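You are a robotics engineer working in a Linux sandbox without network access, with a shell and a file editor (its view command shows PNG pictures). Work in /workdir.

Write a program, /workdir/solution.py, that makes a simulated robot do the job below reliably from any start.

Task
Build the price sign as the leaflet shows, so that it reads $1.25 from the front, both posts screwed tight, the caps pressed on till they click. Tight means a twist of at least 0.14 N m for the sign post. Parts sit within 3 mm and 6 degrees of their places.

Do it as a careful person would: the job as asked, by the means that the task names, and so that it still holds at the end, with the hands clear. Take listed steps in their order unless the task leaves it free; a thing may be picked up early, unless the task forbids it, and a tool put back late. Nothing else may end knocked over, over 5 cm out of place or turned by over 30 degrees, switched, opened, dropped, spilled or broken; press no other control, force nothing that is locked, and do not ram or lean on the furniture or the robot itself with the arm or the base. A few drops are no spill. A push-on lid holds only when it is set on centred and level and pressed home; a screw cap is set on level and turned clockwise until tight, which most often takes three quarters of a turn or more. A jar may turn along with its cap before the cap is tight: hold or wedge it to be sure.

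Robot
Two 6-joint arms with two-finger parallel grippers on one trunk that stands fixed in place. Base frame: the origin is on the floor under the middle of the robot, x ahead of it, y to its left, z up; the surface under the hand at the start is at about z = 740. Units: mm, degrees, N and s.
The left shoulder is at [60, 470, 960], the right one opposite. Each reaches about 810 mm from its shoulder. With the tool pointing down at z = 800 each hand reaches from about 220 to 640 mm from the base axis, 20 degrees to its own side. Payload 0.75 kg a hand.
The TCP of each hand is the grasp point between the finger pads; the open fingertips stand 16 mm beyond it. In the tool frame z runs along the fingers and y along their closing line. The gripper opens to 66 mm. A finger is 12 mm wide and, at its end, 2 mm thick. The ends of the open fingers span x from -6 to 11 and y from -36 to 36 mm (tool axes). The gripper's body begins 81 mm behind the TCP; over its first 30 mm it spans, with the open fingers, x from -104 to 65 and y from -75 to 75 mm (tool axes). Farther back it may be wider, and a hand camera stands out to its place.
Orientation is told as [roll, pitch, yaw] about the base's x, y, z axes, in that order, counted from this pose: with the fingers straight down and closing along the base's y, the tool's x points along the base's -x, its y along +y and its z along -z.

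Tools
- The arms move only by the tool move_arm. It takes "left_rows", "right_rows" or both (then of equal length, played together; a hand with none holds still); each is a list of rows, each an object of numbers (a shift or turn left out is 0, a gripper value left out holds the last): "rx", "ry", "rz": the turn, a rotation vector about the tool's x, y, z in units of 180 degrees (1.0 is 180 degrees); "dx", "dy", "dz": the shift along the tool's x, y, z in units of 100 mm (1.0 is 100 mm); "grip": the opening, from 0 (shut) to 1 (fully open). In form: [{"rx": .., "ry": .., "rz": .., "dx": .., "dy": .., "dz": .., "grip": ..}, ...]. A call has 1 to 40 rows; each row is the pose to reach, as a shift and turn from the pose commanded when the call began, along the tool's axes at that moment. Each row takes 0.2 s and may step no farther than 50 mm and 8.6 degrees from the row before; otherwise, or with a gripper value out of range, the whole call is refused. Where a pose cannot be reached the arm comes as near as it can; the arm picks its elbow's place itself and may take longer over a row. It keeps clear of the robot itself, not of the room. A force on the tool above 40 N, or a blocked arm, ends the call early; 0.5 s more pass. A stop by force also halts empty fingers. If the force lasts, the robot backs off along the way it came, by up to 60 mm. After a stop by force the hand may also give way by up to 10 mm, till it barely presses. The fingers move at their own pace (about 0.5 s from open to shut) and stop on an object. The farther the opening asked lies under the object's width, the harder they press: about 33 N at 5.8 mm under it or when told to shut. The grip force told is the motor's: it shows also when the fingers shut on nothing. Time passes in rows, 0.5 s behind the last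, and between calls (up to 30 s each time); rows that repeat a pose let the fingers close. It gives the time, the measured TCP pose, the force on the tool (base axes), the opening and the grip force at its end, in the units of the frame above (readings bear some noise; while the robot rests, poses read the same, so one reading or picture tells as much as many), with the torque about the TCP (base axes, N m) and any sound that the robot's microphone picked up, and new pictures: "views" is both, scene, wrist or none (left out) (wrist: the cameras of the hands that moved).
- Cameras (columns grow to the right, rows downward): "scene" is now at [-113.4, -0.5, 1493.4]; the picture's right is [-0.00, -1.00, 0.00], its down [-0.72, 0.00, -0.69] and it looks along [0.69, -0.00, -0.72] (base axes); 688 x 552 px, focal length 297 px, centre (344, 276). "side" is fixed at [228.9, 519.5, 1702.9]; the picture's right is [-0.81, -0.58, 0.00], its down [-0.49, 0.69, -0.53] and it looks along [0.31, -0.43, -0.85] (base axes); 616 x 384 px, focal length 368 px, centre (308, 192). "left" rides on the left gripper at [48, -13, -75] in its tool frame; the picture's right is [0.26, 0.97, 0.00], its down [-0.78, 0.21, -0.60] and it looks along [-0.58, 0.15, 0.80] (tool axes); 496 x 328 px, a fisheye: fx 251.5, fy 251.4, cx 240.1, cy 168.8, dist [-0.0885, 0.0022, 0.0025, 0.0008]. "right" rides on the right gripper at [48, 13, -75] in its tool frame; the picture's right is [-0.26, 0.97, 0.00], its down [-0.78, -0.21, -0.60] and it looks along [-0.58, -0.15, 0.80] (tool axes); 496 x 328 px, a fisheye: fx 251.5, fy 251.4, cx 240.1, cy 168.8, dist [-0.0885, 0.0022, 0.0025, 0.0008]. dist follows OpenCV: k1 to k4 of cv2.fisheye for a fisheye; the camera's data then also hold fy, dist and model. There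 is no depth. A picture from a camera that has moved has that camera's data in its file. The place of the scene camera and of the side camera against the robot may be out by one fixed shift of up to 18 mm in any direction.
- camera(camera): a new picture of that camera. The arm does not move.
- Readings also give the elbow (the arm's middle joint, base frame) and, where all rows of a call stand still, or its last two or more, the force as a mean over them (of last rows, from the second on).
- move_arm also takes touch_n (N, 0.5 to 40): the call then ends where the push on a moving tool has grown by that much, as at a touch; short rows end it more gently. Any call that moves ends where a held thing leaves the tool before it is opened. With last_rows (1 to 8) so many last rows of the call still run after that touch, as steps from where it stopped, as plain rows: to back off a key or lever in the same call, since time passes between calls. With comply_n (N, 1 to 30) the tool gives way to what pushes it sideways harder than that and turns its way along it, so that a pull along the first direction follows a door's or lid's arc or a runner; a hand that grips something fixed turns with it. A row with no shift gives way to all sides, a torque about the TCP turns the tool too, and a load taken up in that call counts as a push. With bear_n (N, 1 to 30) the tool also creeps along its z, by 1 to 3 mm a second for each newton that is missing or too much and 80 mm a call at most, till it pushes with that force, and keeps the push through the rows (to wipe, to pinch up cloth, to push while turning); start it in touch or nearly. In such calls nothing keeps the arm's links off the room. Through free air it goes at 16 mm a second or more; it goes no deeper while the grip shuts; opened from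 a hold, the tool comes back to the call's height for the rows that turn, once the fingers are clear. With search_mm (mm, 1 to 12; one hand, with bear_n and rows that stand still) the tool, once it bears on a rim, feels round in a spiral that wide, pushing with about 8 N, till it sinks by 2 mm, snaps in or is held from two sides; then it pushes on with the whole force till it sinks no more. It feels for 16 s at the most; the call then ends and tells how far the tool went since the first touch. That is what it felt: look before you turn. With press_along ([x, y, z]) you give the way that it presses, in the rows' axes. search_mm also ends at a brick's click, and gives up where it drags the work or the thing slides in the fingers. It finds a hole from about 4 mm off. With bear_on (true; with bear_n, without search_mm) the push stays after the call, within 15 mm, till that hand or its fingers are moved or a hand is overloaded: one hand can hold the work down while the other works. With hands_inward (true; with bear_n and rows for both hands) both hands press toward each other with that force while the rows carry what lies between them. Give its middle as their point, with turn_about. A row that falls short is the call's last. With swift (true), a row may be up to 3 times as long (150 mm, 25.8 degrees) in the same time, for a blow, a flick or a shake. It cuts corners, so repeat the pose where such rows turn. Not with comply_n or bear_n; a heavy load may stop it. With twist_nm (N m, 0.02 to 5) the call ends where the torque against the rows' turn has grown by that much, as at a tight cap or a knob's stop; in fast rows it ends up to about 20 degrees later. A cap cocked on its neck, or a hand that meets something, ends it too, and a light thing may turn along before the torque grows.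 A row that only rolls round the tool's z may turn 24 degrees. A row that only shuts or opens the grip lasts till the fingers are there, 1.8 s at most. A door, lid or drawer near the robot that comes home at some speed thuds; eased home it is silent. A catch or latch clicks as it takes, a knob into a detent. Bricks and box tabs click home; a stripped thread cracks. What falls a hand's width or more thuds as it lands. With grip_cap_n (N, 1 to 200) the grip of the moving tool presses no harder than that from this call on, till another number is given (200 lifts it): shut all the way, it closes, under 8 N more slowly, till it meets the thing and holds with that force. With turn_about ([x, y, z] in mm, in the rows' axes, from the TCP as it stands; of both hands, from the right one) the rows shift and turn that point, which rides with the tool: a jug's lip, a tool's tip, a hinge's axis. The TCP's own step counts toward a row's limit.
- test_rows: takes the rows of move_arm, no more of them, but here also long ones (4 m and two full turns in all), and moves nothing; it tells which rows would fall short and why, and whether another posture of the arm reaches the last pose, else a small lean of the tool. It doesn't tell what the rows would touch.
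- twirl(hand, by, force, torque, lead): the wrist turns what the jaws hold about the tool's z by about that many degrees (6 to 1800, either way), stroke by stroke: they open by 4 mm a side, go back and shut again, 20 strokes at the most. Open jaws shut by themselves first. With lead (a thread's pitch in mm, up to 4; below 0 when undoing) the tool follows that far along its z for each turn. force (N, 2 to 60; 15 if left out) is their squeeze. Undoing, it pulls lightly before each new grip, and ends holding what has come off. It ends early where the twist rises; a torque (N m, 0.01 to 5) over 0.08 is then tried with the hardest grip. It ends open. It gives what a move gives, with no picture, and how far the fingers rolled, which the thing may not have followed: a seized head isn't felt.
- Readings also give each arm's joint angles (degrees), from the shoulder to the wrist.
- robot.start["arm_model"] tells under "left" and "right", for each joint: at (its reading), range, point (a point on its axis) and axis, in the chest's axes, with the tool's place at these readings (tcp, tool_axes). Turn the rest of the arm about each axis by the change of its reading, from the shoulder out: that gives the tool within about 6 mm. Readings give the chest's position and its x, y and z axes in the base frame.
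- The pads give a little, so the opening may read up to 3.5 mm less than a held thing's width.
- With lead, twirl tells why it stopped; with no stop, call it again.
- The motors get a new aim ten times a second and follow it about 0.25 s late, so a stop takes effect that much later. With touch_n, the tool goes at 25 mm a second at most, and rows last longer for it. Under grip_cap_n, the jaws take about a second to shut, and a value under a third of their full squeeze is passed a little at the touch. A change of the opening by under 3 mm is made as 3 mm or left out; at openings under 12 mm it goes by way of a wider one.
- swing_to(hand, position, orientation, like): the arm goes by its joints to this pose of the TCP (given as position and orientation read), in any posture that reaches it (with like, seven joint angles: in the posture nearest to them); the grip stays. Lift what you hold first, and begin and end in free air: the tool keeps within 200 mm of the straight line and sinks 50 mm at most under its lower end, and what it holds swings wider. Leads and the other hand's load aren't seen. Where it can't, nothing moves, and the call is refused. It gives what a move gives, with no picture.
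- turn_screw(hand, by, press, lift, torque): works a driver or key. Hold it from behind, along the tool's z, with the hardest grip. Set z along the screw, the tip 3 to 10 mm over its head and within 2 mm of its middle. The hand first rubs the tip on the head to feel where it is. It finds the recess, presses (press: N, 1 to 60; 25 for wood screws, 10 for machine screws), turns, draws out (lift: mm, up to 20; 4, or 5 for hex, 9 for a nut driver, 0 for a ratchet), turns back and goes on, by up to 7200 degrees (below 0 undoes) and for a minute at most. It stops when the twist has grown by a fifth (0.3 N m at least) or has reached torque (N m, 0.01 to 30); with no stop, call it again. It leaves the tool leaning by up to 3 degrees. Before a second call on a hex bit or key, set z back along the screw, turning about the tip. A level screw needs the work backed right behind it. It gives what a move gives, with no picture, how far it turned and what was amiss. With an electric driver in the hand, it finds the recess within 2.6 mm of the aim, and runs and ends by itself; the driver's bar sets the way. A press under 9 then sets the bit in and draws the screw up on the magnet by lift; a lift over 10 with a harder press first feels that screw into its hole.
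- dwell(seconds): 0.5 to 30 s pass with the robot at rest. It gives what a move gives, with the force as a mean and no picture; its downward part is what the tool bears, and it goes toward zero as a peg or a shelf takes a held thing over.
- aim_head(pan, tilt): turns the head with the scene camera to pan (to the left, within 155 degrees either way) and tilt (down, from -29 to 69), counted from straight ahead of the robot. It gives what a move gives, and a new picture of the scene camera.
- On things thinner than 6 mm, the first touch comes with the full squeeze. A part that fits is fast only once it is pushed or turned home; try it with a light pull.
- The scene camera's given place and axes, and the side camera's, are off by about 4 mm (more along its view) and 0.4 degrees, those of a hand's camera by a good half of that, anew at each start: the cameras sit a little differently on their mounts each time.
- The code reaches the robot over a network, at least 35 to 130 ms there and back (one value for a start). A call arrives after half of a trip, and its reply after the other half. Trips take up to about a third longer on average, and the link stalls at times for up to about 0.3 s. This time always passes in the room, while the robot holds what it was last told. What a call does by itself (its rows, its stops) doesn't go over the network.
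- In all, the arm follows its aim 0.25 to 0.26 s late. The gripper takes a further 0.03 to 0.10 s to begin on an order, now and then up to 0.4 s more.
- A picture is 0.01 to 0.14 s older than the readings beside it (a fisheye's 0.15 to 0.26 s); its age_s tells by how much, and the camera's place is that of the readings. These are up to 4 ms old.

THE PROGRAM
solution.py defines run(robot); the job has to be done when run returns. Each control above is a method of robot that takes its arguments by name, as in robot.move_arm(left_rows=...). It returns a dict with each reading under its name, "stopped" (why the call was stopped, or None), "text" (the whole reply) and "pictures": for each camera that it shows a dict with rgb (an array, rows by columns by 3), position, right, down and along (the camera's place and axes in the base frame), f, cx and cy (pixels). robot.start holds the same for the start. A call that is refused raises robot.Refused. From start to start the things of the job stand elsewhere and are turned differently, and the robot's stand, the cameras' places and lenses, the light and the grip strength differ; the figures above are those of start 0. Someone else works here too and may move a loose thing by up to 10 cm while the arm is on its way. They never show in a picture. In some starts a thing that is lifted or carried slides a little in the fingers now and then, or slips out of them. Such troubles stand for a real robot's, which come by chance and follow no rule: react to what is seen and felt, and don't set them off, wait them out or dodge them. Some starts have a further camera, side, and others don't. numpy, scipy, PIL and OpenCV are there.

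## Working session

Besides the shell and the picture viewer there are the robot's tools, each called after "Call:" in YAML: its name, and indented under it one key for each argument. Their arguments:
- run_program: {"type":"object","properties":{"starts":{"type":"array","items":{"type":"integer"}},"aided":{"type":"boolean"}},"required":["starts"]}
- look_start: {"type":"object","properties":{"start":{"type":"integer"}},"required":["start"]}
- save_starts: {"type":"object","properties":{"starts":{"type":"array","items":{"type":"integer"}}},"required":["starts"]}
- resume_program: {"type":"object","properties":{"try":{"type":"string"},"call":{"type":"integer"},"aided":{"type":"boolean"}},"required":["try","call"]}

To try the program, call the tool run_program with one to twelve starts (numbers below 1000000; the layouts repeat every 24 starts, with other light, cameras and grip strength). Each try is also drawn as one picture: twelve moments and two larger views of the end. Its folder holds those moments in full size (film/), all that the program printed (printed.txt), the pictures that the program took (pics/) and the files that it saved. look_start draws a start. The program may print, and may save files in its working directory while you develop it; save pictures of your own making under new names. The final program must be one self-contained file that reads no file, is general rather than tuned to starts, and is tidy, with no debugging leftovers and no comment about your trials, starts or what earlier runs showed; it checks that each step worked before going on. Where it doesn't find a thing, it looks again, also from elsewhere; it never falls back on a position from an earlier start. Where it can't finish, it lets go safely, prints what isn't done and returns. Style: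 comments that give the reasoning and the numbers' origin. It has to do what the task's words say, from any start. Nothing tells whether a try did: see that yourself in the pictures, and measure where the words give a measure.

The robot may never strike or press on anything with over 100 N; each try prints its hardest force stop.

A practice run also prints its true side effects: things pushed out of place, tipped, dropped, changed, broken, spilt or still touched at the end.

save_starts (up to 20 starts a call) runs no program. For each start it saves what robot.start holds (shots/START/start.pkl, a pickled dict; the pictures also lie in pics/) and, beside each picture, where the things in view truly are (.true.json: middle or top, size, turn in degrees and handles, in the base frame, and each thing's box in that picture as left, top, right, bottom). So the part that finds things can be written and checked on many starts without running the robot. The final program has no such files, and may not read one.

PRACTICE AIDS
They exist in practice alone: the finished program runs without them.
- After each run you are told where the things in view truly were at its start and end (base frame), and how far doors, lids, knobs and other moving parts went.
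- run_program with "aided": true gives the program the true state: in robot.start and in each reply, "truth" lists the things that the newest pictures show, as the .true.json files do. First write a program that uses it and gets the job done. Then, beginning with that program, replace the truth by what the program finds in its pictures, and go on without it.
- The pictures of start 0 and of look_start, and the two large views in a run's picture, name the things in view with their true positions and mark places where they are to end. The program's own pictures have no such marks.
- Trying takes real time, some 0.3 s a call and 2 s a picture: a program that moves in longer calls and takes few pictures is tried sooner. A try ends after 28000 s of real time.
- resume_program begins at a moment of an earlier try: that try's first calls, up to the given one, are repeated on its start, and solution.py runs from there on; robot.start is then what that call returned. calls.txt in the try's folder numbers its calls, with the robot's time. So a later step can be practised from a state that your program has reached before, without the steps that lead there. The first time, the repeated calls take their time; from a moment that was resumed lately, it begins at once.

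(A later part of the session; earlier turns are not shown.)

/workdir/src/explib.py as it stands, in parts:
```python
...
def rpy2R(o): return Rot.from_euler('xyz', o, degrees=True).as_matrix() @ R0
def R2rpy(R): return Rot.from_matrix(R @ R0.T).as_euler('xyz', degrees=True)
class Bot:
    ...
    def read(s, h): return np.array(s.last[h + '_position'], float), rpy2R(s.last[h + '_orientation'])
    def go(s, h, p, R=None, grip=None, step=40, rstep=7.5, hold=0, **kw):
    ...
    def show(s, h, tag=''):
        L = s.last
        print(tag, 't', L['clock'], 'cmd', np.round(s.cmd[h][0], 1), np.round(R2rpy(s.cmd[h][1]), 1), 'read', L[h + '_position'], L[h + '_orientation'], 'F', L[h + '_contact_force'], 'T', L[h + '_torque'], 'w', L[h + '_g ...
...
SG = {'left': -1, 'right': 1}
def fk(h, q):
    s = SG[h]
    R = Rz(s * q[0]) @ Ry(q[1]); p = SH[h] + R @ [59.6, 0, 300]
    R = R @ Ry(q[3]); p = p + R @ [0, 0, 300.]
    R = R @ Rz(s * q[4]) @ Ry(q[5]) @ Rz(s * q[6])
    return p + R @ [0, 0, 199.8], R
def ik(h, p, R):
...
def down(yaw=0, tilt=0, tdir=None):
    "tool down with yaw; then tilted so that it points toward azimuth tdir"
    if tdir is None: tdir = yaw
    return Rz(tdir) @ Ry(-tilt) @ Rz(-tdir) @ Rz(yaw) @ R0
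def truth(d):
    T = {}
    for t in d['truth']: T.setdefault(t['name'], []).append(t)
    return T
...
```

View /workdir/v/a.png

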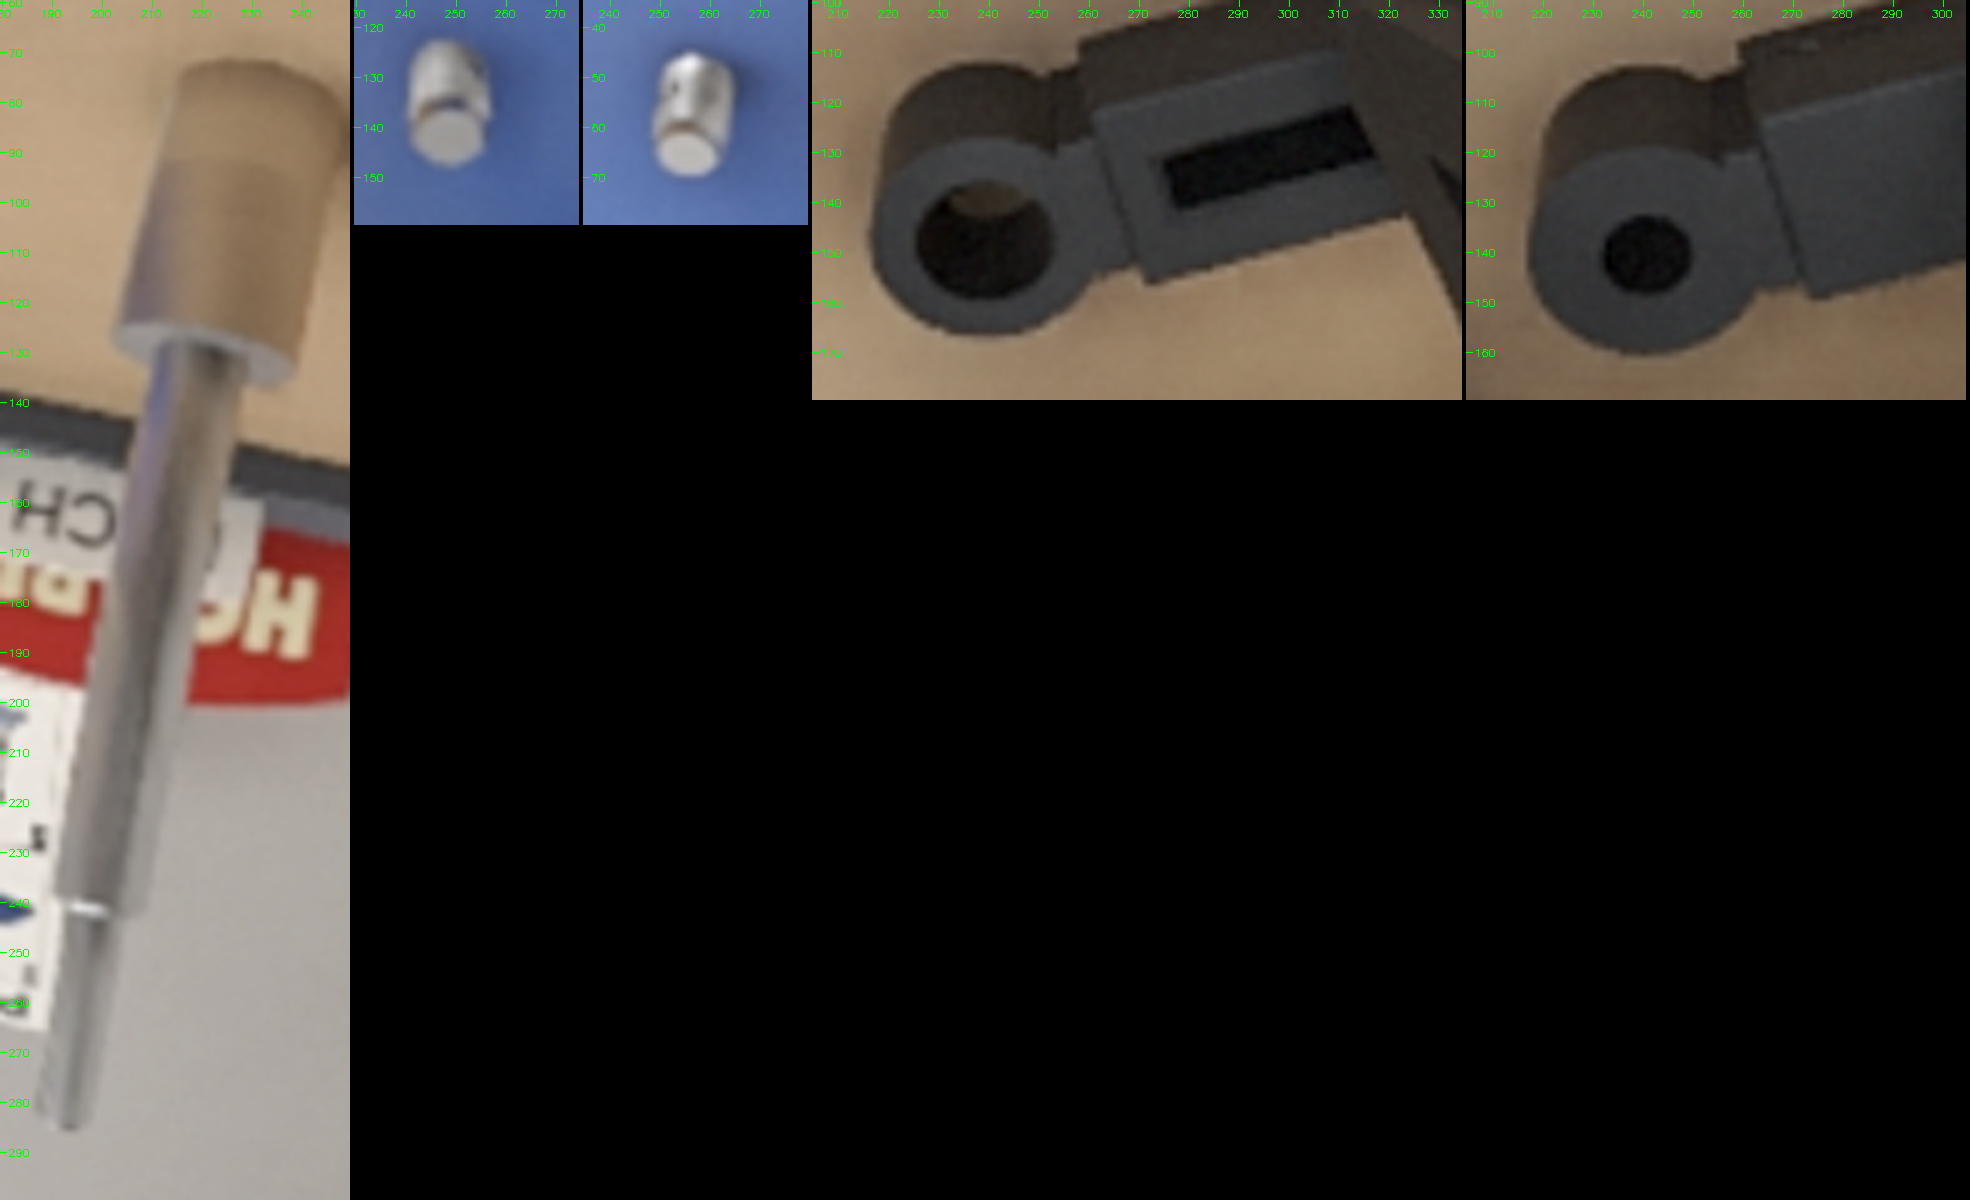

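```bash
cd /workdir; python3 - <<'EOF'
import sys,pickle,re; sys.path.insert(0,'src')
from explib import *
np.set_printoptions(precision=2,suppress=True,linewidth=200)
log=pickle.load(open('runs/004_start5/log.pkl','rb'))
for tag,h,L,cmd,pic in log[:8]+log[19:23]:
    q=np.array(L[h+'_joint angles']); p,R=fk(h,q); qc=ik(h,*cmd); Rr=rpy2R(L[h+'_orientation'])
    C=np.array([pic['right'],pic['down'],pic['along']]).T
    print(tag,(qc-q)[[0,1,3,4,5,6]], p-L[h+'_position'], Rr.T@(pic['position']-L[h+'_position']), (Rr.T@C).T.round(3).tolist() if tag in('base0','grail0') else '')
for l in open('runs/004_start5/printed.txt'):
    if l.startswith('step'):
        g=[np.array([float(x) for x in re.split('[ ,]+',s.strip())]) for s in re.findall(r'\[(.*?)\]',l)]
        qc=ik('right',g[0],rpy2R(g[1])); qr=ik('right',g[2],rpy2R(g[3]))
        print(qc[[0,1,3,5]],(qc-qr)[[0,1,3,4,5,6]])
EOF
```

```text
base0 [ 0.33  0.02  0.01  0.2  -0.23  0.21] [-0.13  0.06 -0.63] [ 47.18 -11.97 -74.88] [[0.254, 0.967, -0.002], [-0.776, 0.202, -0.598], [-0.578, 0.154, 0.801]]
base1 [0.25 0.12 0.73 0.22 0.04 0.01] [-0.24 -0.17  0.34] [ 47.13 -11.68 -75.16] 
base2 [ 0.07  0.04  1.13  0.29 -0.45 -0.24] [-0.21 -0.31  0.17] [ 46.98 -11.85 -74.76] 
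slot [-0.48  0.07  1.02  0.44 -0.84 -0.37] [-0.42 -0.18  0.23] [ 46.96 -11.47 -75.15] 
stud [-0.22 -0.18  0.48  0.26 -0.06  0.11] [-0.4  -0.13 -0.04] [ 47.32 -11.74 -74.87] 
stud2 [ 0.22 -1.45  0.73  0.32 -0.65  0.09] [0.32 0.04 0.12] [ 47.14 -11.92 -74.49] 
base3 [-0.28 -1.28  0.22  0.52 -0.6  -0.35] [0.03 0.1  0.12] [ 46.95 -11.69 -74.82] 
base4 [-0.33 -1.2   0.55  0.16 -0.65 -0.24] [-0.55 -0.07 -0.38] [ 47.25 -11.69 -74.62] 
up [ 0.07  0.07 -0.65  1.04  0.3  -0.04] [-0.08 -0.04 -0.25] [ 46.67  11.96 -73.79] 
grail0 [-0.44 -0.23 -0.81  1.56  0.43 -0.82] [0.31 0.17 0.38] [ 46.97  11.51 -74.23] [[-0.257, 0.966, -0.0], [-0.774, -0.206, -0.598], [-0.578, -0.153, 0.801]]
grail1 [ 0.45 -0.04 -0.89  1.32  0.48 -0.45] [-0.11  0.13  0.19] [ 47.09  11.52 -73.9 ] 
grail2 [-0.09 -0.83  0.39  1.78  0.44 -1.57] [0.11 0.25 0.31] [ 47.36  11.62 -74.04] 
[ 32.24  13.85 101.17  63.9 ] [-0.51 -1.23 -0.23  0.78  0.32 -0.94]
[ 32.17  13.99 100.96  63.97] [-0.46 -1.05 -0.47  0.84  0.47 -0.92]
[ 32.09  14.14 100.74  64.04] [-0.44 -0.91 -0.65  0.84  0.5  -0.91]
[ 32.01  14.28 100.53  64.11] [-0.31 -0.76 -0.68  0.8   0.52 -0.75]
[ 31.94  14.43 100.31  64.19] [-0.25 -0.61 -0.77  0.77  0.6  -0.68]
[ 31.86  14.57 100.1   64.26] [-0.27 -0.4  -0.76  0.79  0.61 -0.7 ]
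[31.79 14.72 99.88 64.33] [-0.31 -0.3  -0.47  0.85  0.3  -0.78]
[31.72 14.86 99.67 64.4 ] [-0.25 -0.14 -0.68  0.85  0.36 -0.72]
[31.79 14.72 99.88 64.33] [-0.15 -0.31 -0.32  0.79  0.08 -0.59]
[ 31.86  14.57 100.1   64.26] [-0.12 -0.46 -0.1   0.85  0.09 -0.58]
[ 31.94  14.43 100.31  64.19] [-0.01 -0.65  0.18  0.79 -0.08 -0.45]
[ 32.01  14.28 100.53  64.11] [ 0.06 -0.76  0.23  0.79 -0.03 -0.38]
[ 32.09  14.14 100.74  64.04] [ 0.11 -0.88  0.35  0.83 -0.17 -0.35]
[ 32.17  13.99 100.96  63.97] [ 0.19 -1.04  0.24  0.84 -0.25 -0.38]
[ 32.24  13.85 101.17  63.9 ] [ 0.11 -1.14  0.43  0.84 -0.34 -0.45]
[ 32.32  13.71 101.38  63.83] [ 0.18 -1.26  0.51  0.78 -0.4  -0.36]
[ 32.39  13.56 101.59  63.76] [ 0.27 -1.39  0.37  0.81 -0.26 -0.29]
[ 32.47  13.42 101.8   63.7 ] [ 0.18 -1.44  0.41  0.84 -0.39 -0.39]
[ 32.55  13.28 102.01  63.63] [ 0.24 -1.37  0.28  0.84 -0.33 -0.33]
[ 32.63  13.14 102.22  63.56] [ 0.14 -1.41  0.38  0.84 -0.39 -0.43]
[ 32.7   12.99 102.43  63.49] [ 0.1  -1.39  0.31  0.84 -0.34 -0.47]
[ 32.78  12.85 102.64  63.43] [ 0.02 -1.43  0.37  0.84 -0.37 -0.55]
[ 32.9   12.94 102.5   63.47] [ 0.09 -1.28  0.05  0.83 -0.2  -0.48]
[ 33.02  13.03 102.37  63.51] [ 0.12 -1.12 -0.12  0.89 -0.1  -0.47]
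[ 33.15  13.13 102.23  63.55] [ 0.26 -1.   -0.27  0.79 -0.02 -0.29]
[ 33.27  13.22 102.1   63.59] [ 0.17 -0.94 -0.24  0.85 -0.03 -0.41]
[ 33.39  13.31 101.96  63.63] [ 0.2  -0.82 -0.33  0.75 -0.01 -0.33]
[ 33.51  13.41 101.82  63.67] [ 0.09 -0.78 -0.23  0.87  0.02 -0.49]
[ 33.63  13.5  101.69  63.71] [ 0.18 -0.66 -0.18  0.78 -0.1  -0.36]
[ 33.75  13.59 101.55  63.76] [ 0.01 -0.47 -0.39  0.84  0.01 -0.56]
[ 33.63  13.5  101.69  63.71] [-0.11 -0.58 -0.2   0.84 -0.06 -0.68]
[ 33.51  13.41 101.82  63.67] [-0.23 -0.68 -0.04  0.84 -0.13 -0.8 ]
[ 33.39  13.31 101.96  63.63] [-0.24 -0.81  0.07  0.85 -0.1  -0.71]
[ 33.27  13.22 102.1   63.59] [-0.22 -0.92  0.14  0.79 -0.15 -0.67]
[ 33.15  13.13 102.23  63.55] [-0.3  -0.95  0.16  0.88 -0.2  -0.79]
[ 33.02  13.03 102.37  63.51] [-0.22 -1.01  0.06  0.82 -0.11 -0.69]
[ 32.9   12.94 102.5   63.47] [-0.25 -1.11  0.03  0.86 -0.13 -0.73]
[ 32.78  12.85 102.64  63.43] [-0.4  -1.15 -0.04  0.86 -0.01 -0.88]
[ 32.66  12.76 102.77  63.39] [-0.27 -1.22  0.08  0.87 -0.07 -0.75]
[ 32.54  12.67 102.9   63.35] [-0.34 -1.32  0.19  0.81 -0.15 -0.8 ]
[ 32.42  12.58 103.04  63.31] [-0.25 -1.42  0.25  0.91 -0.16 -0.75]
[ 32.29  12.49 103.17  63.27] [-0.18 -1.36  0.08  0.91 -0.05 -0.68]
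[ 32.17  12.4  103.3   63.23] [-0.21 -1.38  0.21  0.82 -0.11 -0.67]
[ 32.05  12.31 103.43  63.19] [-0.11 -1.43  0.28  0.82 -0.13 -0.58]
[ 32.05  12.23 103.33  63.37] [-0.11 -1.48  0.16  0.82  0.04 -0.57]
[ 32.05  12.15 103.24  63.54] [-0.11 -1.54  0.08  0.82  0.18 -0.57]
[ 32.05  12.07 103.14  63.72] [-0.11 -1.35 -0.03  0.94  0.27 -0.62]
[ 32.05  11.99 103.05  63.89] [-0.09 -1.35 -0.16  0.91  0.18 -0.59]
[ 32.05  11.91 102.95  64.07] [-0.08 -1.42 -0.22  0.91  0.32 -0.57]
[ 32.05  11.83 102.85  64.24] [-0.06 -1.46 -0.34  0.85  0.38 -0.52]
[ 32.05  11.75 102.76  64.42] [-0.06 -1.48 -0.35  0.88  0.28 -0.54]
[ 32.05  11.67 102.66  64.59] [-0.04 -1.29 -0.44  0.81  0.45 -0.48]
[ 32.05  11.75 102.76  64.42] [-0.04 -1.2  -0.33  0.81  0.26 -0.49]
[ 32.05  11.83 102.85  64.24] [-0.07 -1.06 -0.29  0.87  0.16 -0.54]
[ 32.05  11.91 102.95  64.07] [-0.06 -0.99 -0.16  0.88 -0.04 -0.54]
[ 32.05  11.99 103.05  63.89] [-0.06 -0.92 -0.02  0.88 -0.25 -0.55]
[ 32.05  12.07 103.14  63.72] [-0.05 -0.79  0.03  0.87 -0.08 -0.53]
[ 32.05  12.15 103.24  63.54] [-0.08 -0.74  0.18  0.93 -0.19 -0.59]
[ 32.05  12.23 103.33  63.37] [-0.06 -0.66  0.08  0.83 -0.12 -0.53]
[ 32.05  12.31 103.43  63.19] [-0.07 -0.57  0.15  0.84 -0.27 -0.55]
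[ 32.05  12.39 103.52  63.01] [-0.09 -0.47  0.12  0.9  -0.26 -0.59]
[ 32.05  12.47 103.62  62.84] [-0.05 -0.42  0.29  0.86 -0.34 -0.54]
[ 32.05  12.55 103.71  62.66] [-0.04 -0.34  0.36  0.86 -0.49 -0.53]
[ 32.05  12.64 103.8   62.49] [-0.05 -0.22  0.31  0.89 -0.34 -0.56]
[ 32.05  12.72 103.89  62.32] [-0.03 -0.13  0.33  0.85 -0.31 -0.52]
[ 32.05  12.8  103.98  62.14] [-0.05 -0.08  0.36  0.92 -0.3  -0.67]
```

```bash
cd /workdir; python3 - <<'EOF'
import sys,pickle,re; sys.path.insert(0,'src')
from explib import *
np.set_printoptions(precision=2,suppress=True,linewidth=200)
rows=[]
for h,boxes in (('left',[(140,80),(295,115)]),('right',[(140,115),(290,80)])):
  for bx in boxes:
    r=[]
    for s in range(12):
        d=pickle.load(open(f'shots/{s}/start.pkl','rb')); pic=d['pictures'][h]; Rr=rpy2R(d[h+'_orientation'])
        C=np.array([pic['right'],pic['down'],pic['along']]).T
        if bx==boxes[0] and s<8: print(h,s,Rr.T@(pic['position']-d[h+'_position']),Rot.from_matrix(Rr.T@C).as_euler('xyz',degrees=True),pic['f'],pic['cx'],pic['cy'],pic['dist'],d[h+'_grip_width'])
        c=cv2.resize(pic['rgb'][bx[1]:bx[1]+40,bx[0]:bx[0]+40,::-1],None,fx=4,fy=4,interpolation=cv2.INTER_CUBIC); c[80]=(0,255,0); c[:,80]=(0,255,0); r.append(c)
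    rows.append(np.hstack(r))
cv2.imwrite('v/a.png',np.vstack(rows))
EOF
```

```text
left 0 [ 47.46 -13.5  -75.05] [-36.64  -0.02  75.17] 251.5 240.1 168.8 [-0.09  0.    0.    0.  ] 66.1
left 1 [ 49.09 -12.03 -74.81] [-36.59  -0.09  75.16] 251.5 240.1 168.8 [-0.09  0.    0.    0.  ] 66.0
left 2 [ 47.11 -12.42 -74.97] [-36.69   0.03  75.16] 251.5 240.1 168.8 [-0.09  0.    0.    0.  ] 66.0
left 3 [ 48.49 -12.83 -74.73] [-36.61  -0.05  75.2 ] 251.5 240.1 168.8 [-0.09  0.    0.    0.  ] 66.0
left 4 [ 46.67 -12.17 -75.07] [-36.68   0.07  75.2 ] 251.5 240.1 168.8 [-0.09  0.    0.    0.  ] 65.9
left 5 [ 47.06 -11.87 -74.76] [-36.75   0.02  75.25] 251.5 240.1 168.8 [-0.09  0.    0.    0.  ] 65.9
left 6 [ 48.7  -13.48 -74.92] [-36.63  -0.04  75.28] 251.5 240.1 168.8 [-0.09  0.    0.    0.  ] 66.0
left 7 [ 46.69 -12.   -74.86] [-36.6   -0.09  75.27] 251.5 240.1 168.8 [-0.09  0.    0.    0.  ] 66.0
right 0 [ 48.42  12.38 -74.14] [-36.65  -0.06 104.88] 251.5 240.1 168.8 [-0.09  0.    0.    0.  ] 66.1
right 1 [ 48.02  13.84 -74.08] [-36.63  -0.11 104.77] 251.5 240.1 168.8 [-0.09  0.    0.    0.  ] 66.0
right 2 [ 46.75  12.02 -74.28] [-36.71   0.07 104.86] 251.5 240.1 168.8 [-0.09  0.    0.    0.  ] 66.0
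right 3 [ 48.25  13.21 -74.08] [-36.62  -0.06 104.9 ] 251.5 240.1 168.8 [-0.09  0.    0.    0.  ] 66.0
right 4 [ 46.91  11.31 -73.97] [-36.62   0.06 104.86] 251.5 240.1 168.8 [-0.09  0.    0.    0.  ] 65.9
right 5 [ 46.37  12.01 -73.91] [-36.68   0.14 104.94] 251.5 240.1 168.8 [-0.09  0.    0.    0.  ] 65.9
right 6 [ 47.96  13.8  -74.31] [-36.64  -0.   104.94] 251.5 240.1 168.8 [-0.09  0.    0.    0.  ] 66.0
right 7 [ 46.81  11.45 -73.9 ] [-36.59  -0.05 104.93] 251.5 240.1 168.8 [-0.09  0.    0.    0.  ] 66.0
```

View /workdir/v/a.png

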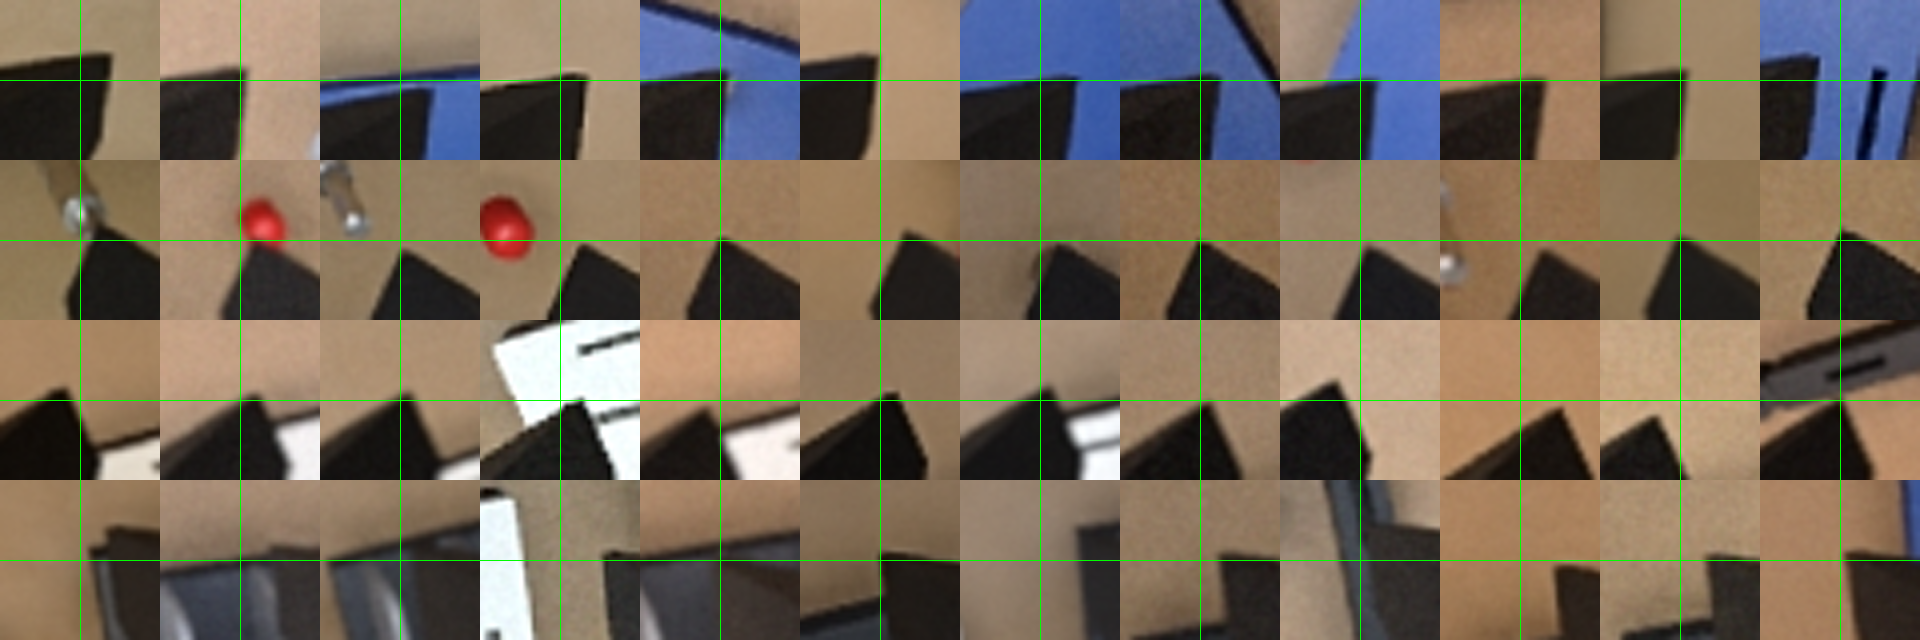

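```bash
cd /workdir
cat > src/rec.py <<'EOF'
class Recorder:
    """development only: logs every call"""
    def __init__(s, robot):
        s._r = robot; s.start = robot.start; s.Refused = robot.Refused; s.log = [('start', {}, robot.start)]
    def __getattr__(s, name):
        f = getattr(s._r, name)
        def g(**kw):
            r = f(**kw); s.log.append((name, kw, r)); return r
        return g
    def note(s, tag, data): s.log.append(('note', tag, data))
    def save(s):
        import pickle, zlib
        open('log.pkz', 'wb').write(zlib.compress(pickle.dumps(s.log), 1))
EOF
cat src/explib.py src/rec.py > solution.py; cat >> solution.py <<'EOF'
def run(robot):
    robot = Recorder(robot)
    try: work(robot)
    finally: robot.save()
def work(robot):
    b = Bot(robot); T = truth(robot.start); c = np.array(T['sign base'][0]['centre'])
    rng = np.random.default_rng(int(c[0]))
    home = {'left': np.array([250, 450, 1020.]), 'right': np.array([250, -450, 1020.])}
    def swing(h, p, R):
        b.last = robot.swing_to(hand=h, position=[float(v) for v in p], orientation=[float(v) for v in R2rpy(R)], like=[float(v) for v in ik(h, p, R)]); b.cmd[h] = (np.array(p, float), R)
        robot.note('cmd', (h, b.cmd[h]))
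    for h in home:
        swing(h, home[h], down(0)); print(b.last['text'][:200]); b.show(h, 'home')
    robot.camera(camera='scene')
    robot.aim_head(pan=0, tilt=48)
    for h in home:
        for g in (0.6, 0.3, 0.0):
            b.go(h, home[h], None, grip=g, hold=2, views='wrist')
        b.go(h, home[h], None, grip=1.0)
        n = 0
        while n < 9:
            R = down(rng.uniform(-70, 70) + SG[h] * 30, rng.uniform(0, 45), SG[h] * rng.uniform(0, 100))
            ray = R @ np.array([-0.3, 0, 1.0]); ray /= np.linalg.norm(ray)
            p = c - ray * rng.uniform(240, 330) - R @ np.array([48, 0, -75.])
            q = ik(h, p, R)
            if q is None or q[3] < 35 or q[5] < 20 or q[5] > 105 or abs(q[6]) > 150 or abs(q[4]) > 90 or p[2] < 930: continue
            n += 1
            swing(h, p, R)
            robot.camera(camera=h)
            if n <= 4:
                # decaying wobble of the joints
                p0, Q = b.cmd[h]; rows = []
                amp = np.array([0.25, 0.65, 0, 0.55, 0.2, 0.4, 0.2])
                for k in ([2.5, -2.2, 1.8, -1.4, 1.0, 0], [2, 2, -1.6, -1.6, 1.2, 1.2, 0], [3, 3, 2, 1.5, 1], [-3, -3, -2, -1.5, -1])[n - 1]:
                    p1, R1 = fk(h, q + k * amp)
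                    rows.append(dict(zip(('dx', 'dy', 'dz', 'rx', 'ry', 'rz'), np.r_[Q.T @ (p1 - p0) / 100, Rot.from_matrix(Q.T @ R1).as_rotvec() / np.pi].tolist())))
                e0 = q - ik(h, *b.read(h))
                b.last = robot.move_arm(**{h + '_rows': rows}); b.cmd[h] = (p1, R1)
                print(h, 'wobble', n, np.round(e0, 2), np.round(q - ik(h, *b.read(h)), 2), b.last['clock'])
                robot.camera(camera=h)
            else: print(h, np.round(q - ik(h, *b.read(h)), 2), b.last['clock'])
        swing(h, home[h], down(0))
EOF
```

```text
(no output)
```

Call:
run_program:
  starts: [9,13,23,17]
  aided: true

```text
start 9: the program ran to its end; ended at 64 s after 66 calls; force stops 0; side effects: none; picture: runs/005_start9/film.png
truly, at the start (base frame, mm): sign base middle [355.0, 28.0, 755.0], turned -82.0 degrees; tile rail middle [507.0, 61.0, 750.0], turned 101.0 degrees; five tile middle [588.0, -162.0, 780.0], turned -90.0 degrees; dollar tile middle [588.0, -266.0, 780.0], turned -90.0 degrees; point tile middle [588.0, -318.0, 780.0], turned -90.0 degrees; two tile middle [653.0, -188.0, 812.0], turned -90.0 degrees; one tile middle [653.0, -292.0, 812.0], turned -90.0 degrees; grooved rail middle [417.0, -326.0, 751.0], turned 7.0 degrees; red header card middle [660.0, 320.0, 786.0], turned -90.0 degrees; white foot card middle [616.0, 320.0, 767.0], turned -90.0 degrees; sign post middle [586.0, 112.0, 813.0], turned 80.0 degrees; sign post middle [487.0, 324.0, 813.0], turned 91.0 degrees; post cap middle [561.0, 298.0, 751.0], turned 54.0 degrees; post cap middle [437.0, 474.0, 751.0], turned -50.0 degrees; divider middle [513.0, -635.0, 773.0], turned 0.0 degrees; divider middle [513.0, -595.0, 773.0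], turned 0.0 degrees
truly, at the end (base frame, mm): sign base middle [355.0, 28.0, 755.0], turned -82.0 degrees; tile rail middle [507.0, 61.0, 750.0], turned 101.0 degrees; five tile middle [588.0, -162.0, 780.0], turned -90.0 degrees; dollar tile middle [588.0, -266.0, 780.0], turned -90.0 degrees; point tile middle [588.0, -318.0, 780.0], turned -90.0 degrees; two tile middle [653.0, -188.0, 812.0], turned -90.0 degrees; one tile middle [653.0, -292.0, 812.0], turned -90.0 degrees; grooved rail middle [417.0, -326.0, 751.0], turned 7.0 degrees; red header card middle [660.0, 320.0, 786.0], turned -90.0 degrees; white foot card middle [616.0, 320.0, 767.0], turned -90.0 degrees; sign post middle [586.0, 112.0, 813.0], turned 80.0 degrees; sign post middle [487.0, 324.0, 813.0], turned 91.0 degrees; post cap middle [561.0, 298.0, 751.0], turned 54.0 degrees; post cap middle [437.0, 474.0, 751.0], turned -50.0 degrees; divider middle [513.0, -515.0, 773.0], turned 0.0 degrees; divider middle [513.0, -555.0, 773.0], turned 0.0 degrees
clock: 1.7
left_position: [251.6, 449.9, 1018.4]
left_orientation: [0.1, 0.2, -0.1]
left_contact_force: [6.8, -1.8, 2.0]
left_torque: [0.0, -0.24, -0.01]
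left_grip_width: 66.0
left_grasp_force: 0.1
le
home t 1.7 cmd [ 250.  450. 1020.] [0. 0. 0.] read [251.6, 449.9, 1018.4] [0.1, 0.2, -0.1] F [6.8, -1.8, 2.0] T [0.0, -0.24, -0.01] w 66.0 0.1 q [6.2, -31.3, 0.0, 126.9, -0.1, 84.7, 6.0]
clock: 3.4
left_position: [250.7, 449.8, 1017.5]
left_orientation: [0.1, 0.4, -0.1]
left_contact_force: [6.0, -0.9, 2.5]
left_torque: [0.04, -0.12, -0.03]
left_grip_width: 66.0
left_grasp_force: 0.0
l
home t 3.4 cmd [ 250. -450. 1020.] [0. 0. 0.] read [251.0, -449.8, 1017.3] [0.0, 0.7, 0.0] F [4.9, 0.2, 2.2] T [0.15, -0.23, 0.02] w 66.0 0.1 q [6.0, -31.1, 0.0, 126.9, 0.1, 84.9, 5.9]
left wobble 1 [-0.04 -0.17  0.   -0.98  0.4  -0.46 -0.38] [ 0.07 -1.03  0.   -0.56 -0.03 -0.32  0.1 ] 13.4
left wobble 2 [ 0.23 -1.48  0.    0.   -0.46 -0.2   0.26] [ 0.   -0.99  0.   -0.88 -0.11  0.05  0.2 ] 17.1
left wobble 3 [-0.08 -0.26  0.   -0.91  0.14 -0.36 -0.33] [-0.55 -1.99  0.   -1.33 -0.05 -0.79 -0.53] 20.6
left wobble 4 [ 0.1  -0.34  0.   -0.85 -0.1   0.09  0.11] [ 0.37 -0.03  0.    0.58  0.37  0.36  0.34] 24.1
left [ 0.   -1.83  0.    0.29  0.04 -0.62  0.1 ] 25.6
left [ 0.08 -1.34  0.    0.14 -0.48 -0.4  -0.12] 27.2
left [-0.   -0.27  0.   -1.08  0.13  0.3   0.16] 29.1
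left [ 0.12 -0.21  0.   -1.1  -0.08  0.26 -0.48] 30.1
left [ 0.18 -0.49  0.   -0.78  0.11 -0.02  0.09] 32.0
right wobble 1 [-0.13 -0.29  0.   -0.87 -0.17 -0.33  0.06] [-0.29 -1.1   0.   -0.43  0.06 -0.18 -0.43] 44.0
right wobble 2 [-0.23 -1.33  0.   -0.03  0.57 -0.24 -0.27] [-0.09 -0.63  0.   -0.54  0.68 -0.51 -0.54] 48.1
right wobble 3 [ 0.21 -0.29  0.   -0.81 -0.55  0.3  -0.09] [-0.41 -2.61  0.   -1.38 -0.37 -0.2  -0.28] 51.7
right wobble 4 [ 0.04 -0.34  0.   -0.92  0.44  0.15  0.3 ] [ 0.43 -0.02  0.    0.28  0.44  0.6   0.02] 54.5
right [-0.04 -1.51  0.    0.32 -0.15 -0.59 -0.01] 55.5
right [-0.18 -0.25  0.   -1.04 -0.36  0.37  0.15] 56.6
right [ 0.02 -1.72  0.   -0.31 -0.29  0.13 -0.15] 57.8
right [-0.13 -1.64  0.   -0.11  0.37 -0.13  0.19] 59.8
right [ 0.07 -0.44  0.   -0.8  -0.13  0.16  0.06] 61.6

start 13: the program crashed; ended at 40 s after 42 calls; force stops 0; side effects: none; picture: runs/005_start13/film.png
truly, at the start (base frame, mm): sign base middle [410.0, 70.0, 755.0], turned 80.0 degrees; tile rail middle [385.0, -264.0, 750.0], turned 73.0 degrees; five tile middle [588.0, -162.0, 780.0], turned -90.0 degrees; dollar tile middle [588.0, -266.0, 780.0], turned -90.0 degrees; point tile middle [588.0, -318.0, 780.0], turned -90.0 degrees; two tile middle [653.0, -188.0, 812.0], turned -90.0 degrees; one tile middle [653.0, -292.0, 812.0], turned -90.0 degrees; grooved rail middle [472.0, -224.0, 751.0], turned -94.0 degrees; red header card middle [660.0, 320.0, 786.0], turned -90.0 degrees; white foot card middle [616.0, 320.0, 767.0], turned -90.0 degrees; sign post middle [396.0, 251.0, 813.0], turned 71.0 degrees; sign post middle [552.0, 290.0, 813.0], turned 85.0 degrees; post cap middle [360.0, 302.0, 751.0], turned 114.0 degrees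; post cap middle [583.0, 342.0, 751.0], turned 124.0 degrees; divider middle [513.0, -635.0, 773.0], turned 0.0 degrees; divider middle [513.0, -595.0, 773.0], turned 0.0 degrees
truly, at the end (base frame, mm): sign base middle [410.0, 70.0, 755.0], turned 80.0 degrees; tile rail middle [385.0, -264.0, 750.0], turned 73.0 degrees; five tile middle [588.0, -162.0, 780.0], turned -90.0 degrees; dollar tile middle [588.0, -266.0, 780.0], turned -90.0 degrees; point tile middle [588.0, -318.0, 780.0], turned -90.0 degrees; two tile middle [653.0, -188.0, 812.0], turned -90.0 degrees; one tile middle [653.0, -292.0, 812.0], turned -90.0 degrees; grooved rail middle [472.0, -224.0, 751.0], turned -94.0 degrees; red header card middle [660.0, 320.0, 786.0], turned -90.0 degrees; white foot card middle [616.0, 320.0, 767.0], turned -90.0 degrees; sign post middle [396.0, 251.0, 813.0], turned 71.0 degrees; sign post middle [552.0, 290.0, 813.0], turned 85.0 degrees; post cap middle [360.0, 302.0, 751.0], turned 114.0 degrees; post cap middle [583.0, 342.0, 751.0], turned 124.0 degrees; three tile middle [588.0, -214.0, 780.0], turned -90.0 degrees; seven tile middle [653.0, -240.0, 812.0], turned -90.0 degrees
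clock: 1.7
left_position: [250.4, 449.5, 1017.7]
left_orientation: [0.2, 0.8, 0.1]
left_contact_force: [6.6, -0.5, 2.5]
left_torque: [0.04, 0.2, 0.03]
left_grip_width: 66.0
left_grasp_force: 0.0
left_
home t 1.7 cmd [ 250.  450. 1020.] [0. 0. 0.] read [250.4, 449.5, 1017.7] [0.2, 0.8, 0.1] F [6.6, -0.5, 2.5] T [0.04, 0.2, 0.03] w 66.0 0.0 q [6.2, -31.1, 0.0, 126.9, -0.1, 85.0, 6.2]
clock: 3.5
left_position: [250.1, 449.6, 1017.6]
left_orientation: [0.2, 0.7, 0.1]
left_contact_force: [6.2, -1.2, 2.3]
left_torque: [-0.04, 0.1, 0.02]
left_grip_width: 66.0
left_grasp_force: 0.1
left
home t 3.5 cmd [ 250. -450. 1020.] [0. 0. 0.] read [249.9, -451.5, 1018.2] [-0.3, 0.7, 0.1] F [5.5, 0.2, 3.1] T [-0.09, 0.2, 0.04] w 66.0 0.1 q [5.8, -31.3, 0.0, 126.9, -0.2, 85.1, 5.6]
left wobble 1 [-0.05 -0.26  0.   -0.93 -0.14 -0.1  -0.34] [ 0.09 -1.24  0.   -0.62 -0.08 -0.19  0.08] 13.6
left wobble 2 [ 0.05 -2.05  0.    0.33  0.57 -0.51 -0.18] [ 0.04 -1.01  0.   -0.34 -0.03 -0.47  0.02] 16.7
left wobble 3 [-0.02 -1.83  0.    0.14  0.09 -0.23  0.24] [-0.56 -1.93  0.   -1.27 -0.08 -0.81 -0.52] 19.9
left wobble 4 [ 0.09 -0.05  0.   -1.21 -0.59  0.42  0.26] [0.22 0.18 0.   0.14 0.27 0.65 0.08] 22.5
left [-0.06 -1.67  0.    0.34 -0.09 -0.75  0.21] 23.8
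left [-0.19 -0.22  0.   -0.98  0.22  0.21 -0.26] 25.4
left [-0.09 -1.91  0.    0.05  0.07 -0.33  0.42] 26.9
left [-0.09 -2.    0.    0.22 -0.04 -0.07  0.  ] 28.5
left [ 0.07 -0.31  0.   -0.83 -0.08  0.12  0.52] 30.8
Traceback (most recent call last):
  File "solution.py", line 93, in run
    try: work(robot)
         ~~~~^^^^^^^
  File "solution.py", line 128, in work
    b.last = robot.move_arm(**{h + '_rows': rows}); b.cmd[h] = (p1, R1)
             ~~~~~~~~~~~~~~^^^^^^^^^^^^^^^^^^^^^^^
  File "solution.py", line 85, in g
    r = f(**kw); s.log.append((name, kw, r)); return r
Refused: row 2 steps farther than a row can; nothing moved

start 23: the program crashed; ended at 43 s after 42 calls; force stops 0; side effects: none; picture: runs/005_start23/film.png
truly, at the start (base frame, mm): sign base middle [379.0, 70.0, 755.0], turned -51.0 degrees; tile rail middle [684.0, -351.0, 750.0], turned 7.0 degrees; five tile middle [588.0, -112.0, 780.0], turned -90.0 degrees; dollar tile middle [588.0, -216.0, 780.0], turned -90.0 degrees; point tile middle [588.0, -268.0, 780.0], turned -90.0 degrees; two tile middle [653.0, -138.0, 812.0], turned -90.0 degrees; one tile middle [653.0, -242.0, 812.0], turned -90.0 degrees; grooved rail middle [539.0, -145.0, 751.0], turned 85.0 degrees; red header card middle [660.0, 370.0, 786.0], turned -90.0 degrees; white foot card middle [616.0, 370.0, 767.0], turned -90.0 degrees; sign post middle [483.0, 288.0, 813.0], turned 113.0 degrees; sign post middle [353.0, 301.0, 813.0], turned 59.0 degrees; post cap middle [449.0, 452.0, 751.0], turned 33.0 degrees; post cap middle [577.0, 503.0, 751.0], turned -69.0 degrees; three tile middle [588.0, -164.0, 780.0], turned -90.0 degrees; seven tile middle [653.0, -190.0, 812.0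], turned -90.0 degrees
truly, at the end (base frame, mm): sign base middle [379.0, 70.0, 755.0], turned -51.0 degrees; tile rail middle [684.0, -351.0, 750.0], turned 7.0 degrees; five tile middle [588.0, -112.0, 780.0], turned -90.0 degrees; dollar tile middle [588.0, -216.0, 780.0], turned -90.0 degrees; point tile middle [588.0, -268.0, 780.0], turned -90.0 degrees; two tile middle [653.0, -138.0, 812.0], turned -90.0 degrees; one tile middle [653.0, -242.0, 812.0], turned -90.0 degrees; grooved rail middle [539.0, -145.0, 751.0], turned 85.0 degrees; red header card middle [660.0, 370.0, 786.0], turned -90.0 degrees; white foot card middle [616.0, 370.0, 767.0], turned -90.0 degrees; sign post middle [483.0, 288.0, 813.0], turned 113.0 degrees; sign post middle [353.0, 301.0, 813.0], turned 59.0 degrees; post cap middle [449.0, 452.0, 751.0], turned 33.0 degrees; post cap middle [577.0, 503.0, 751.0], turned -69.0 degrees; three tile middle [588.0, -164.0, 780.0], turned -90.0 degrees; seven tile middle [653.0, -190.0, 812.0], turned -90.0 degrees
clock: 1.7
left_position: [251.7, 449.9, 1017.8]
left_orientation: [0.2, 0.5, -0.1]
left_contact_force: [5.0, -2.2, 2.7]
left_torque: [0.07, -0.26, 0.02]
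left_grip_width: 65.9
left_grasp_force: 0.0
le
home t 1.7 cmd [ 250.  450. 1020.] [0. 0. 0.] read [251.7, 449.9, 1017.8] [0.2, 0.5, -0.1] F [5.0, -2.2, 2.7] T [0.07, -0.26, 0.02] w 65.9 0.0 q [6.2, -31.1, 0.0, 126.8, -0.1, 84.8, 6.1]
clock: 3.9
left_position: [251.2, 449.8, 1017.2]
left_orientation: [0.2, 0.6, -0.1]
left_contact_force: [5.5, -0.6, 1.4]
left_torque: [0.03, -0.15, 0.02]
left_grip_width: 65.9
left_grasp_force: 0.0
le
home t 3.9 cmd [ 250. -450. 1020.] [0. 0. 0.] read [250.1, -448.9, 1018.1] [0.1, 0.7, 0.2] F [4.2, 0.8, 3.1] T [0.05, 0.21, -0.03] w 65.9 0.1 q [6.1, -31.2, 0.0, 126.9, 0.2, 85.1, 5.8]
left wobble 1 [-0.08 -0.43  0.   -0.71 -0.09 -0.27 -0.26] [ 0.36 -1.43  0.   -0.44  0.02 -0.21  0.25] 14.8
left wobble 2 [ 0.04 -1.72  0.    0.22  0.41 -0.53 -0.05] [-0.4  -0.44  0.   -0.98  0.12 -0.15 -0.55] 19.2
left wobble 3 [-0.09 -0.22  0.   -0.97  0.12  0.17 -0.35] [-0.56 -1.61  0.   -1.5  -0.31 -0.69 -0.31] 22.1
left wobble 4 [ 0.17 -0.28  0.   -0.03 -0.48 -0.11 -0.21] [ 0.33  0.31  0.    0.38  0.3   0.64 -0.07] 25.1
left [-0.07 -0.29  0.   -0.84  0.25  0.09  0.27] 26.4
left [ 0.17 -0.42  0.   -0.78 -0.18 -0.26  0.09] 27.8
left [ 0.11 -1.1   0.    0.16 -0.08 -0.52 -0.28] 29.8
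left [-0.13 -0.2   0.   -0.97  0.11  0.27 -0.16] 32.4
left [ 0.15 -1.77  0.    0.26 -0.55 -0.54  0.6 ] 33.6
Traceback (most recent call last):
  File "solution.py", line 93, in run
    try: work(robot)
         ~~~~^^^^^^^
  File "solution.py", line 128, in work
    b.last = robot.move_arm(**{h + '_rows': rows}); b.cmd[h] = (p1, R1)
             ~~~~~~~~~~~~~~^^^^^^^^^^^^^^^^^^^^^^^
  File "solution.py", line 85, in g
    r = f(**kw); s.log.append((name, kw, r)); return r
Refused: row 2 steps farther than a row can; nothing moved

start 17: the program crashed; ended at 13 s after 11 calls; force stops 0; side effects: none; picture: runs/005_start17/film.png
truly, at the start (base frame, mm): sign base middle [465.0, 43.0, 755.0], turned -77.0 degrees; tile rail middle [525.0, -290.0, 750.0], turned -79.0 degrees; five tile middle [588.0, -162.0, 780.0], turned -90.0 degrees; dollar tile middle [588.0, -266.0, 780.0], turned -90.0 degrees; point tile middle [588.0, -318.0, 780.0], turned -90.0 degrees; two tile middle [653.0, -188.0, 812.0], turned -90.0 degrees; one tile middle [653.0, -292.0, 812.0], turned -90.0 degrees; grooved rail middle [383.0, -227.0, 751.0], turned -57.0 degrees; red header card middle [660.0, 320.0, 786.0], turned -90.0 degrees; white foot card middle [616.0, 320.0, 767.0], turned -90.0 degrees; sign post middle [544.0, 294.0, 813.0], turned 121.0 degrees; sign post middle [538.0, 225.0, 813.0], turned 111.0 degrees; post cap middle [416.0, 313.0, 751.0], turned -178.0 degrees; post cap middle [505.0, 379.0, 751.0], turned -143.0 degrees; three tile middle [588.0, -214.0, 780.0], turned -90.0 degrees; seven tile middle [653.0, -240.0, 812.0], turned -90.0 degrees
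truly, at the end (base frame, mm): sign base middle [465.0, 43.0, 755.0], turned -77.0 degrees; tile rail middle [525.0, -290.0, 750.0], turned -79.0 degrees; five tile middle [588.0, -162.0, 780.0], turned -90.0 degrees; dollar tile middle [588.0, -266.0, 780.0], turned -90.0 degrees; point tile middle [588.0, -318.0, 780.0], turned -90.0 degrees; two tile middle [653.0, -188.0, 812.0], turned -90.0 degrees; one tile middle [653.0, -292.0, 812.0], turned -90.0 degrees; grooved rail middle [383.0, -227.0, 751.0], turned -57.0 degrees; red header card middle [660.0, 320.0, 786.0], turned -90.0 degrees; white foot card middle [616.0, 320.0, 767.0], turned -90.0 degrees; sign post middle [544.0, 294.0, 813.0], turned 121.0 degrees; sign post middle [538.0, 225.0, 813.0], turned 111.0 degrees; post cap middle [416.0, 313.0, 751.0], turned -178.0 degrees; post cap middle [505.0, 379.0, 751.0], turned -143.0 degrees; three tile middle [588.0, -214.0, 780.0], turned -90.0 degrees; divider middle [513.0, -515.0, 773.0], turned 0.0 degrees
clock: 1.8
left_position: [251.2, 449.1, 1018.4]
left_orientation: [-0.1, 0.3, -0.1]
left_contact_force: [5.1, -0.7, 2.3]
left_torque: [-0.02, -0.18, 0.01]
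left_grip_width: 66.1
left_grasp_force: 0.0

home t 1.8 cmd [ 250.  450. 1020.] [0. 0. 0.] read [251.2, 449.1, 1018.4] [-0.1, 0.3, -0.1] F [5.1, -0.7, 2.3] T [-0.02, -0.18, 0.01] w 66.1 0.0 q [6.2, -31.3, 0.0, 126.9, 0.1, 84.7, 6.1]
clock: 3.7
left_position: [250.6, 449.3, 1017.8]
left_orientation: [-0.1, 0.4, -0.1]
left_contact_force: [4.9, -0.3, 1.2]
left_torque: [-0.01, -0.17, 0.05]
left_grip_width: 66.1
left_grasp_force: 0.2

home t 3.7 cmd [ 250. -450. 1020.] [0. 0. 0.] read [250.5, -449.0, 1018.1] [-0.1, 0.7, -0.1] F [6.4, 1.0, 3.3] T [0.01, 0.25, 0.0] w 66.1 0.1 q [6.3, -31.2, 0.0, 126.8, 0.0, 85.0, 6.3]
Traceback (most recent call last):
  File "solution.py", line 93, in run
    try: work(robot)
         ~~~~^^^^^^^
  File "solution.py", line 128, in work
    b.last = robot.move_arm(**{h + '_rows': rows}); b.cmd[h] = (p1, R1)
             ~~~~~~~~~~~~~~^^^^^^^^^^^^^^^^^^^^^^^
  File "solution.py", line 85, in g
    r = f(**kw); s.log.append((name, kw, r)); return r
Refused: row 2 steps farther than a row can; nothing moved
```

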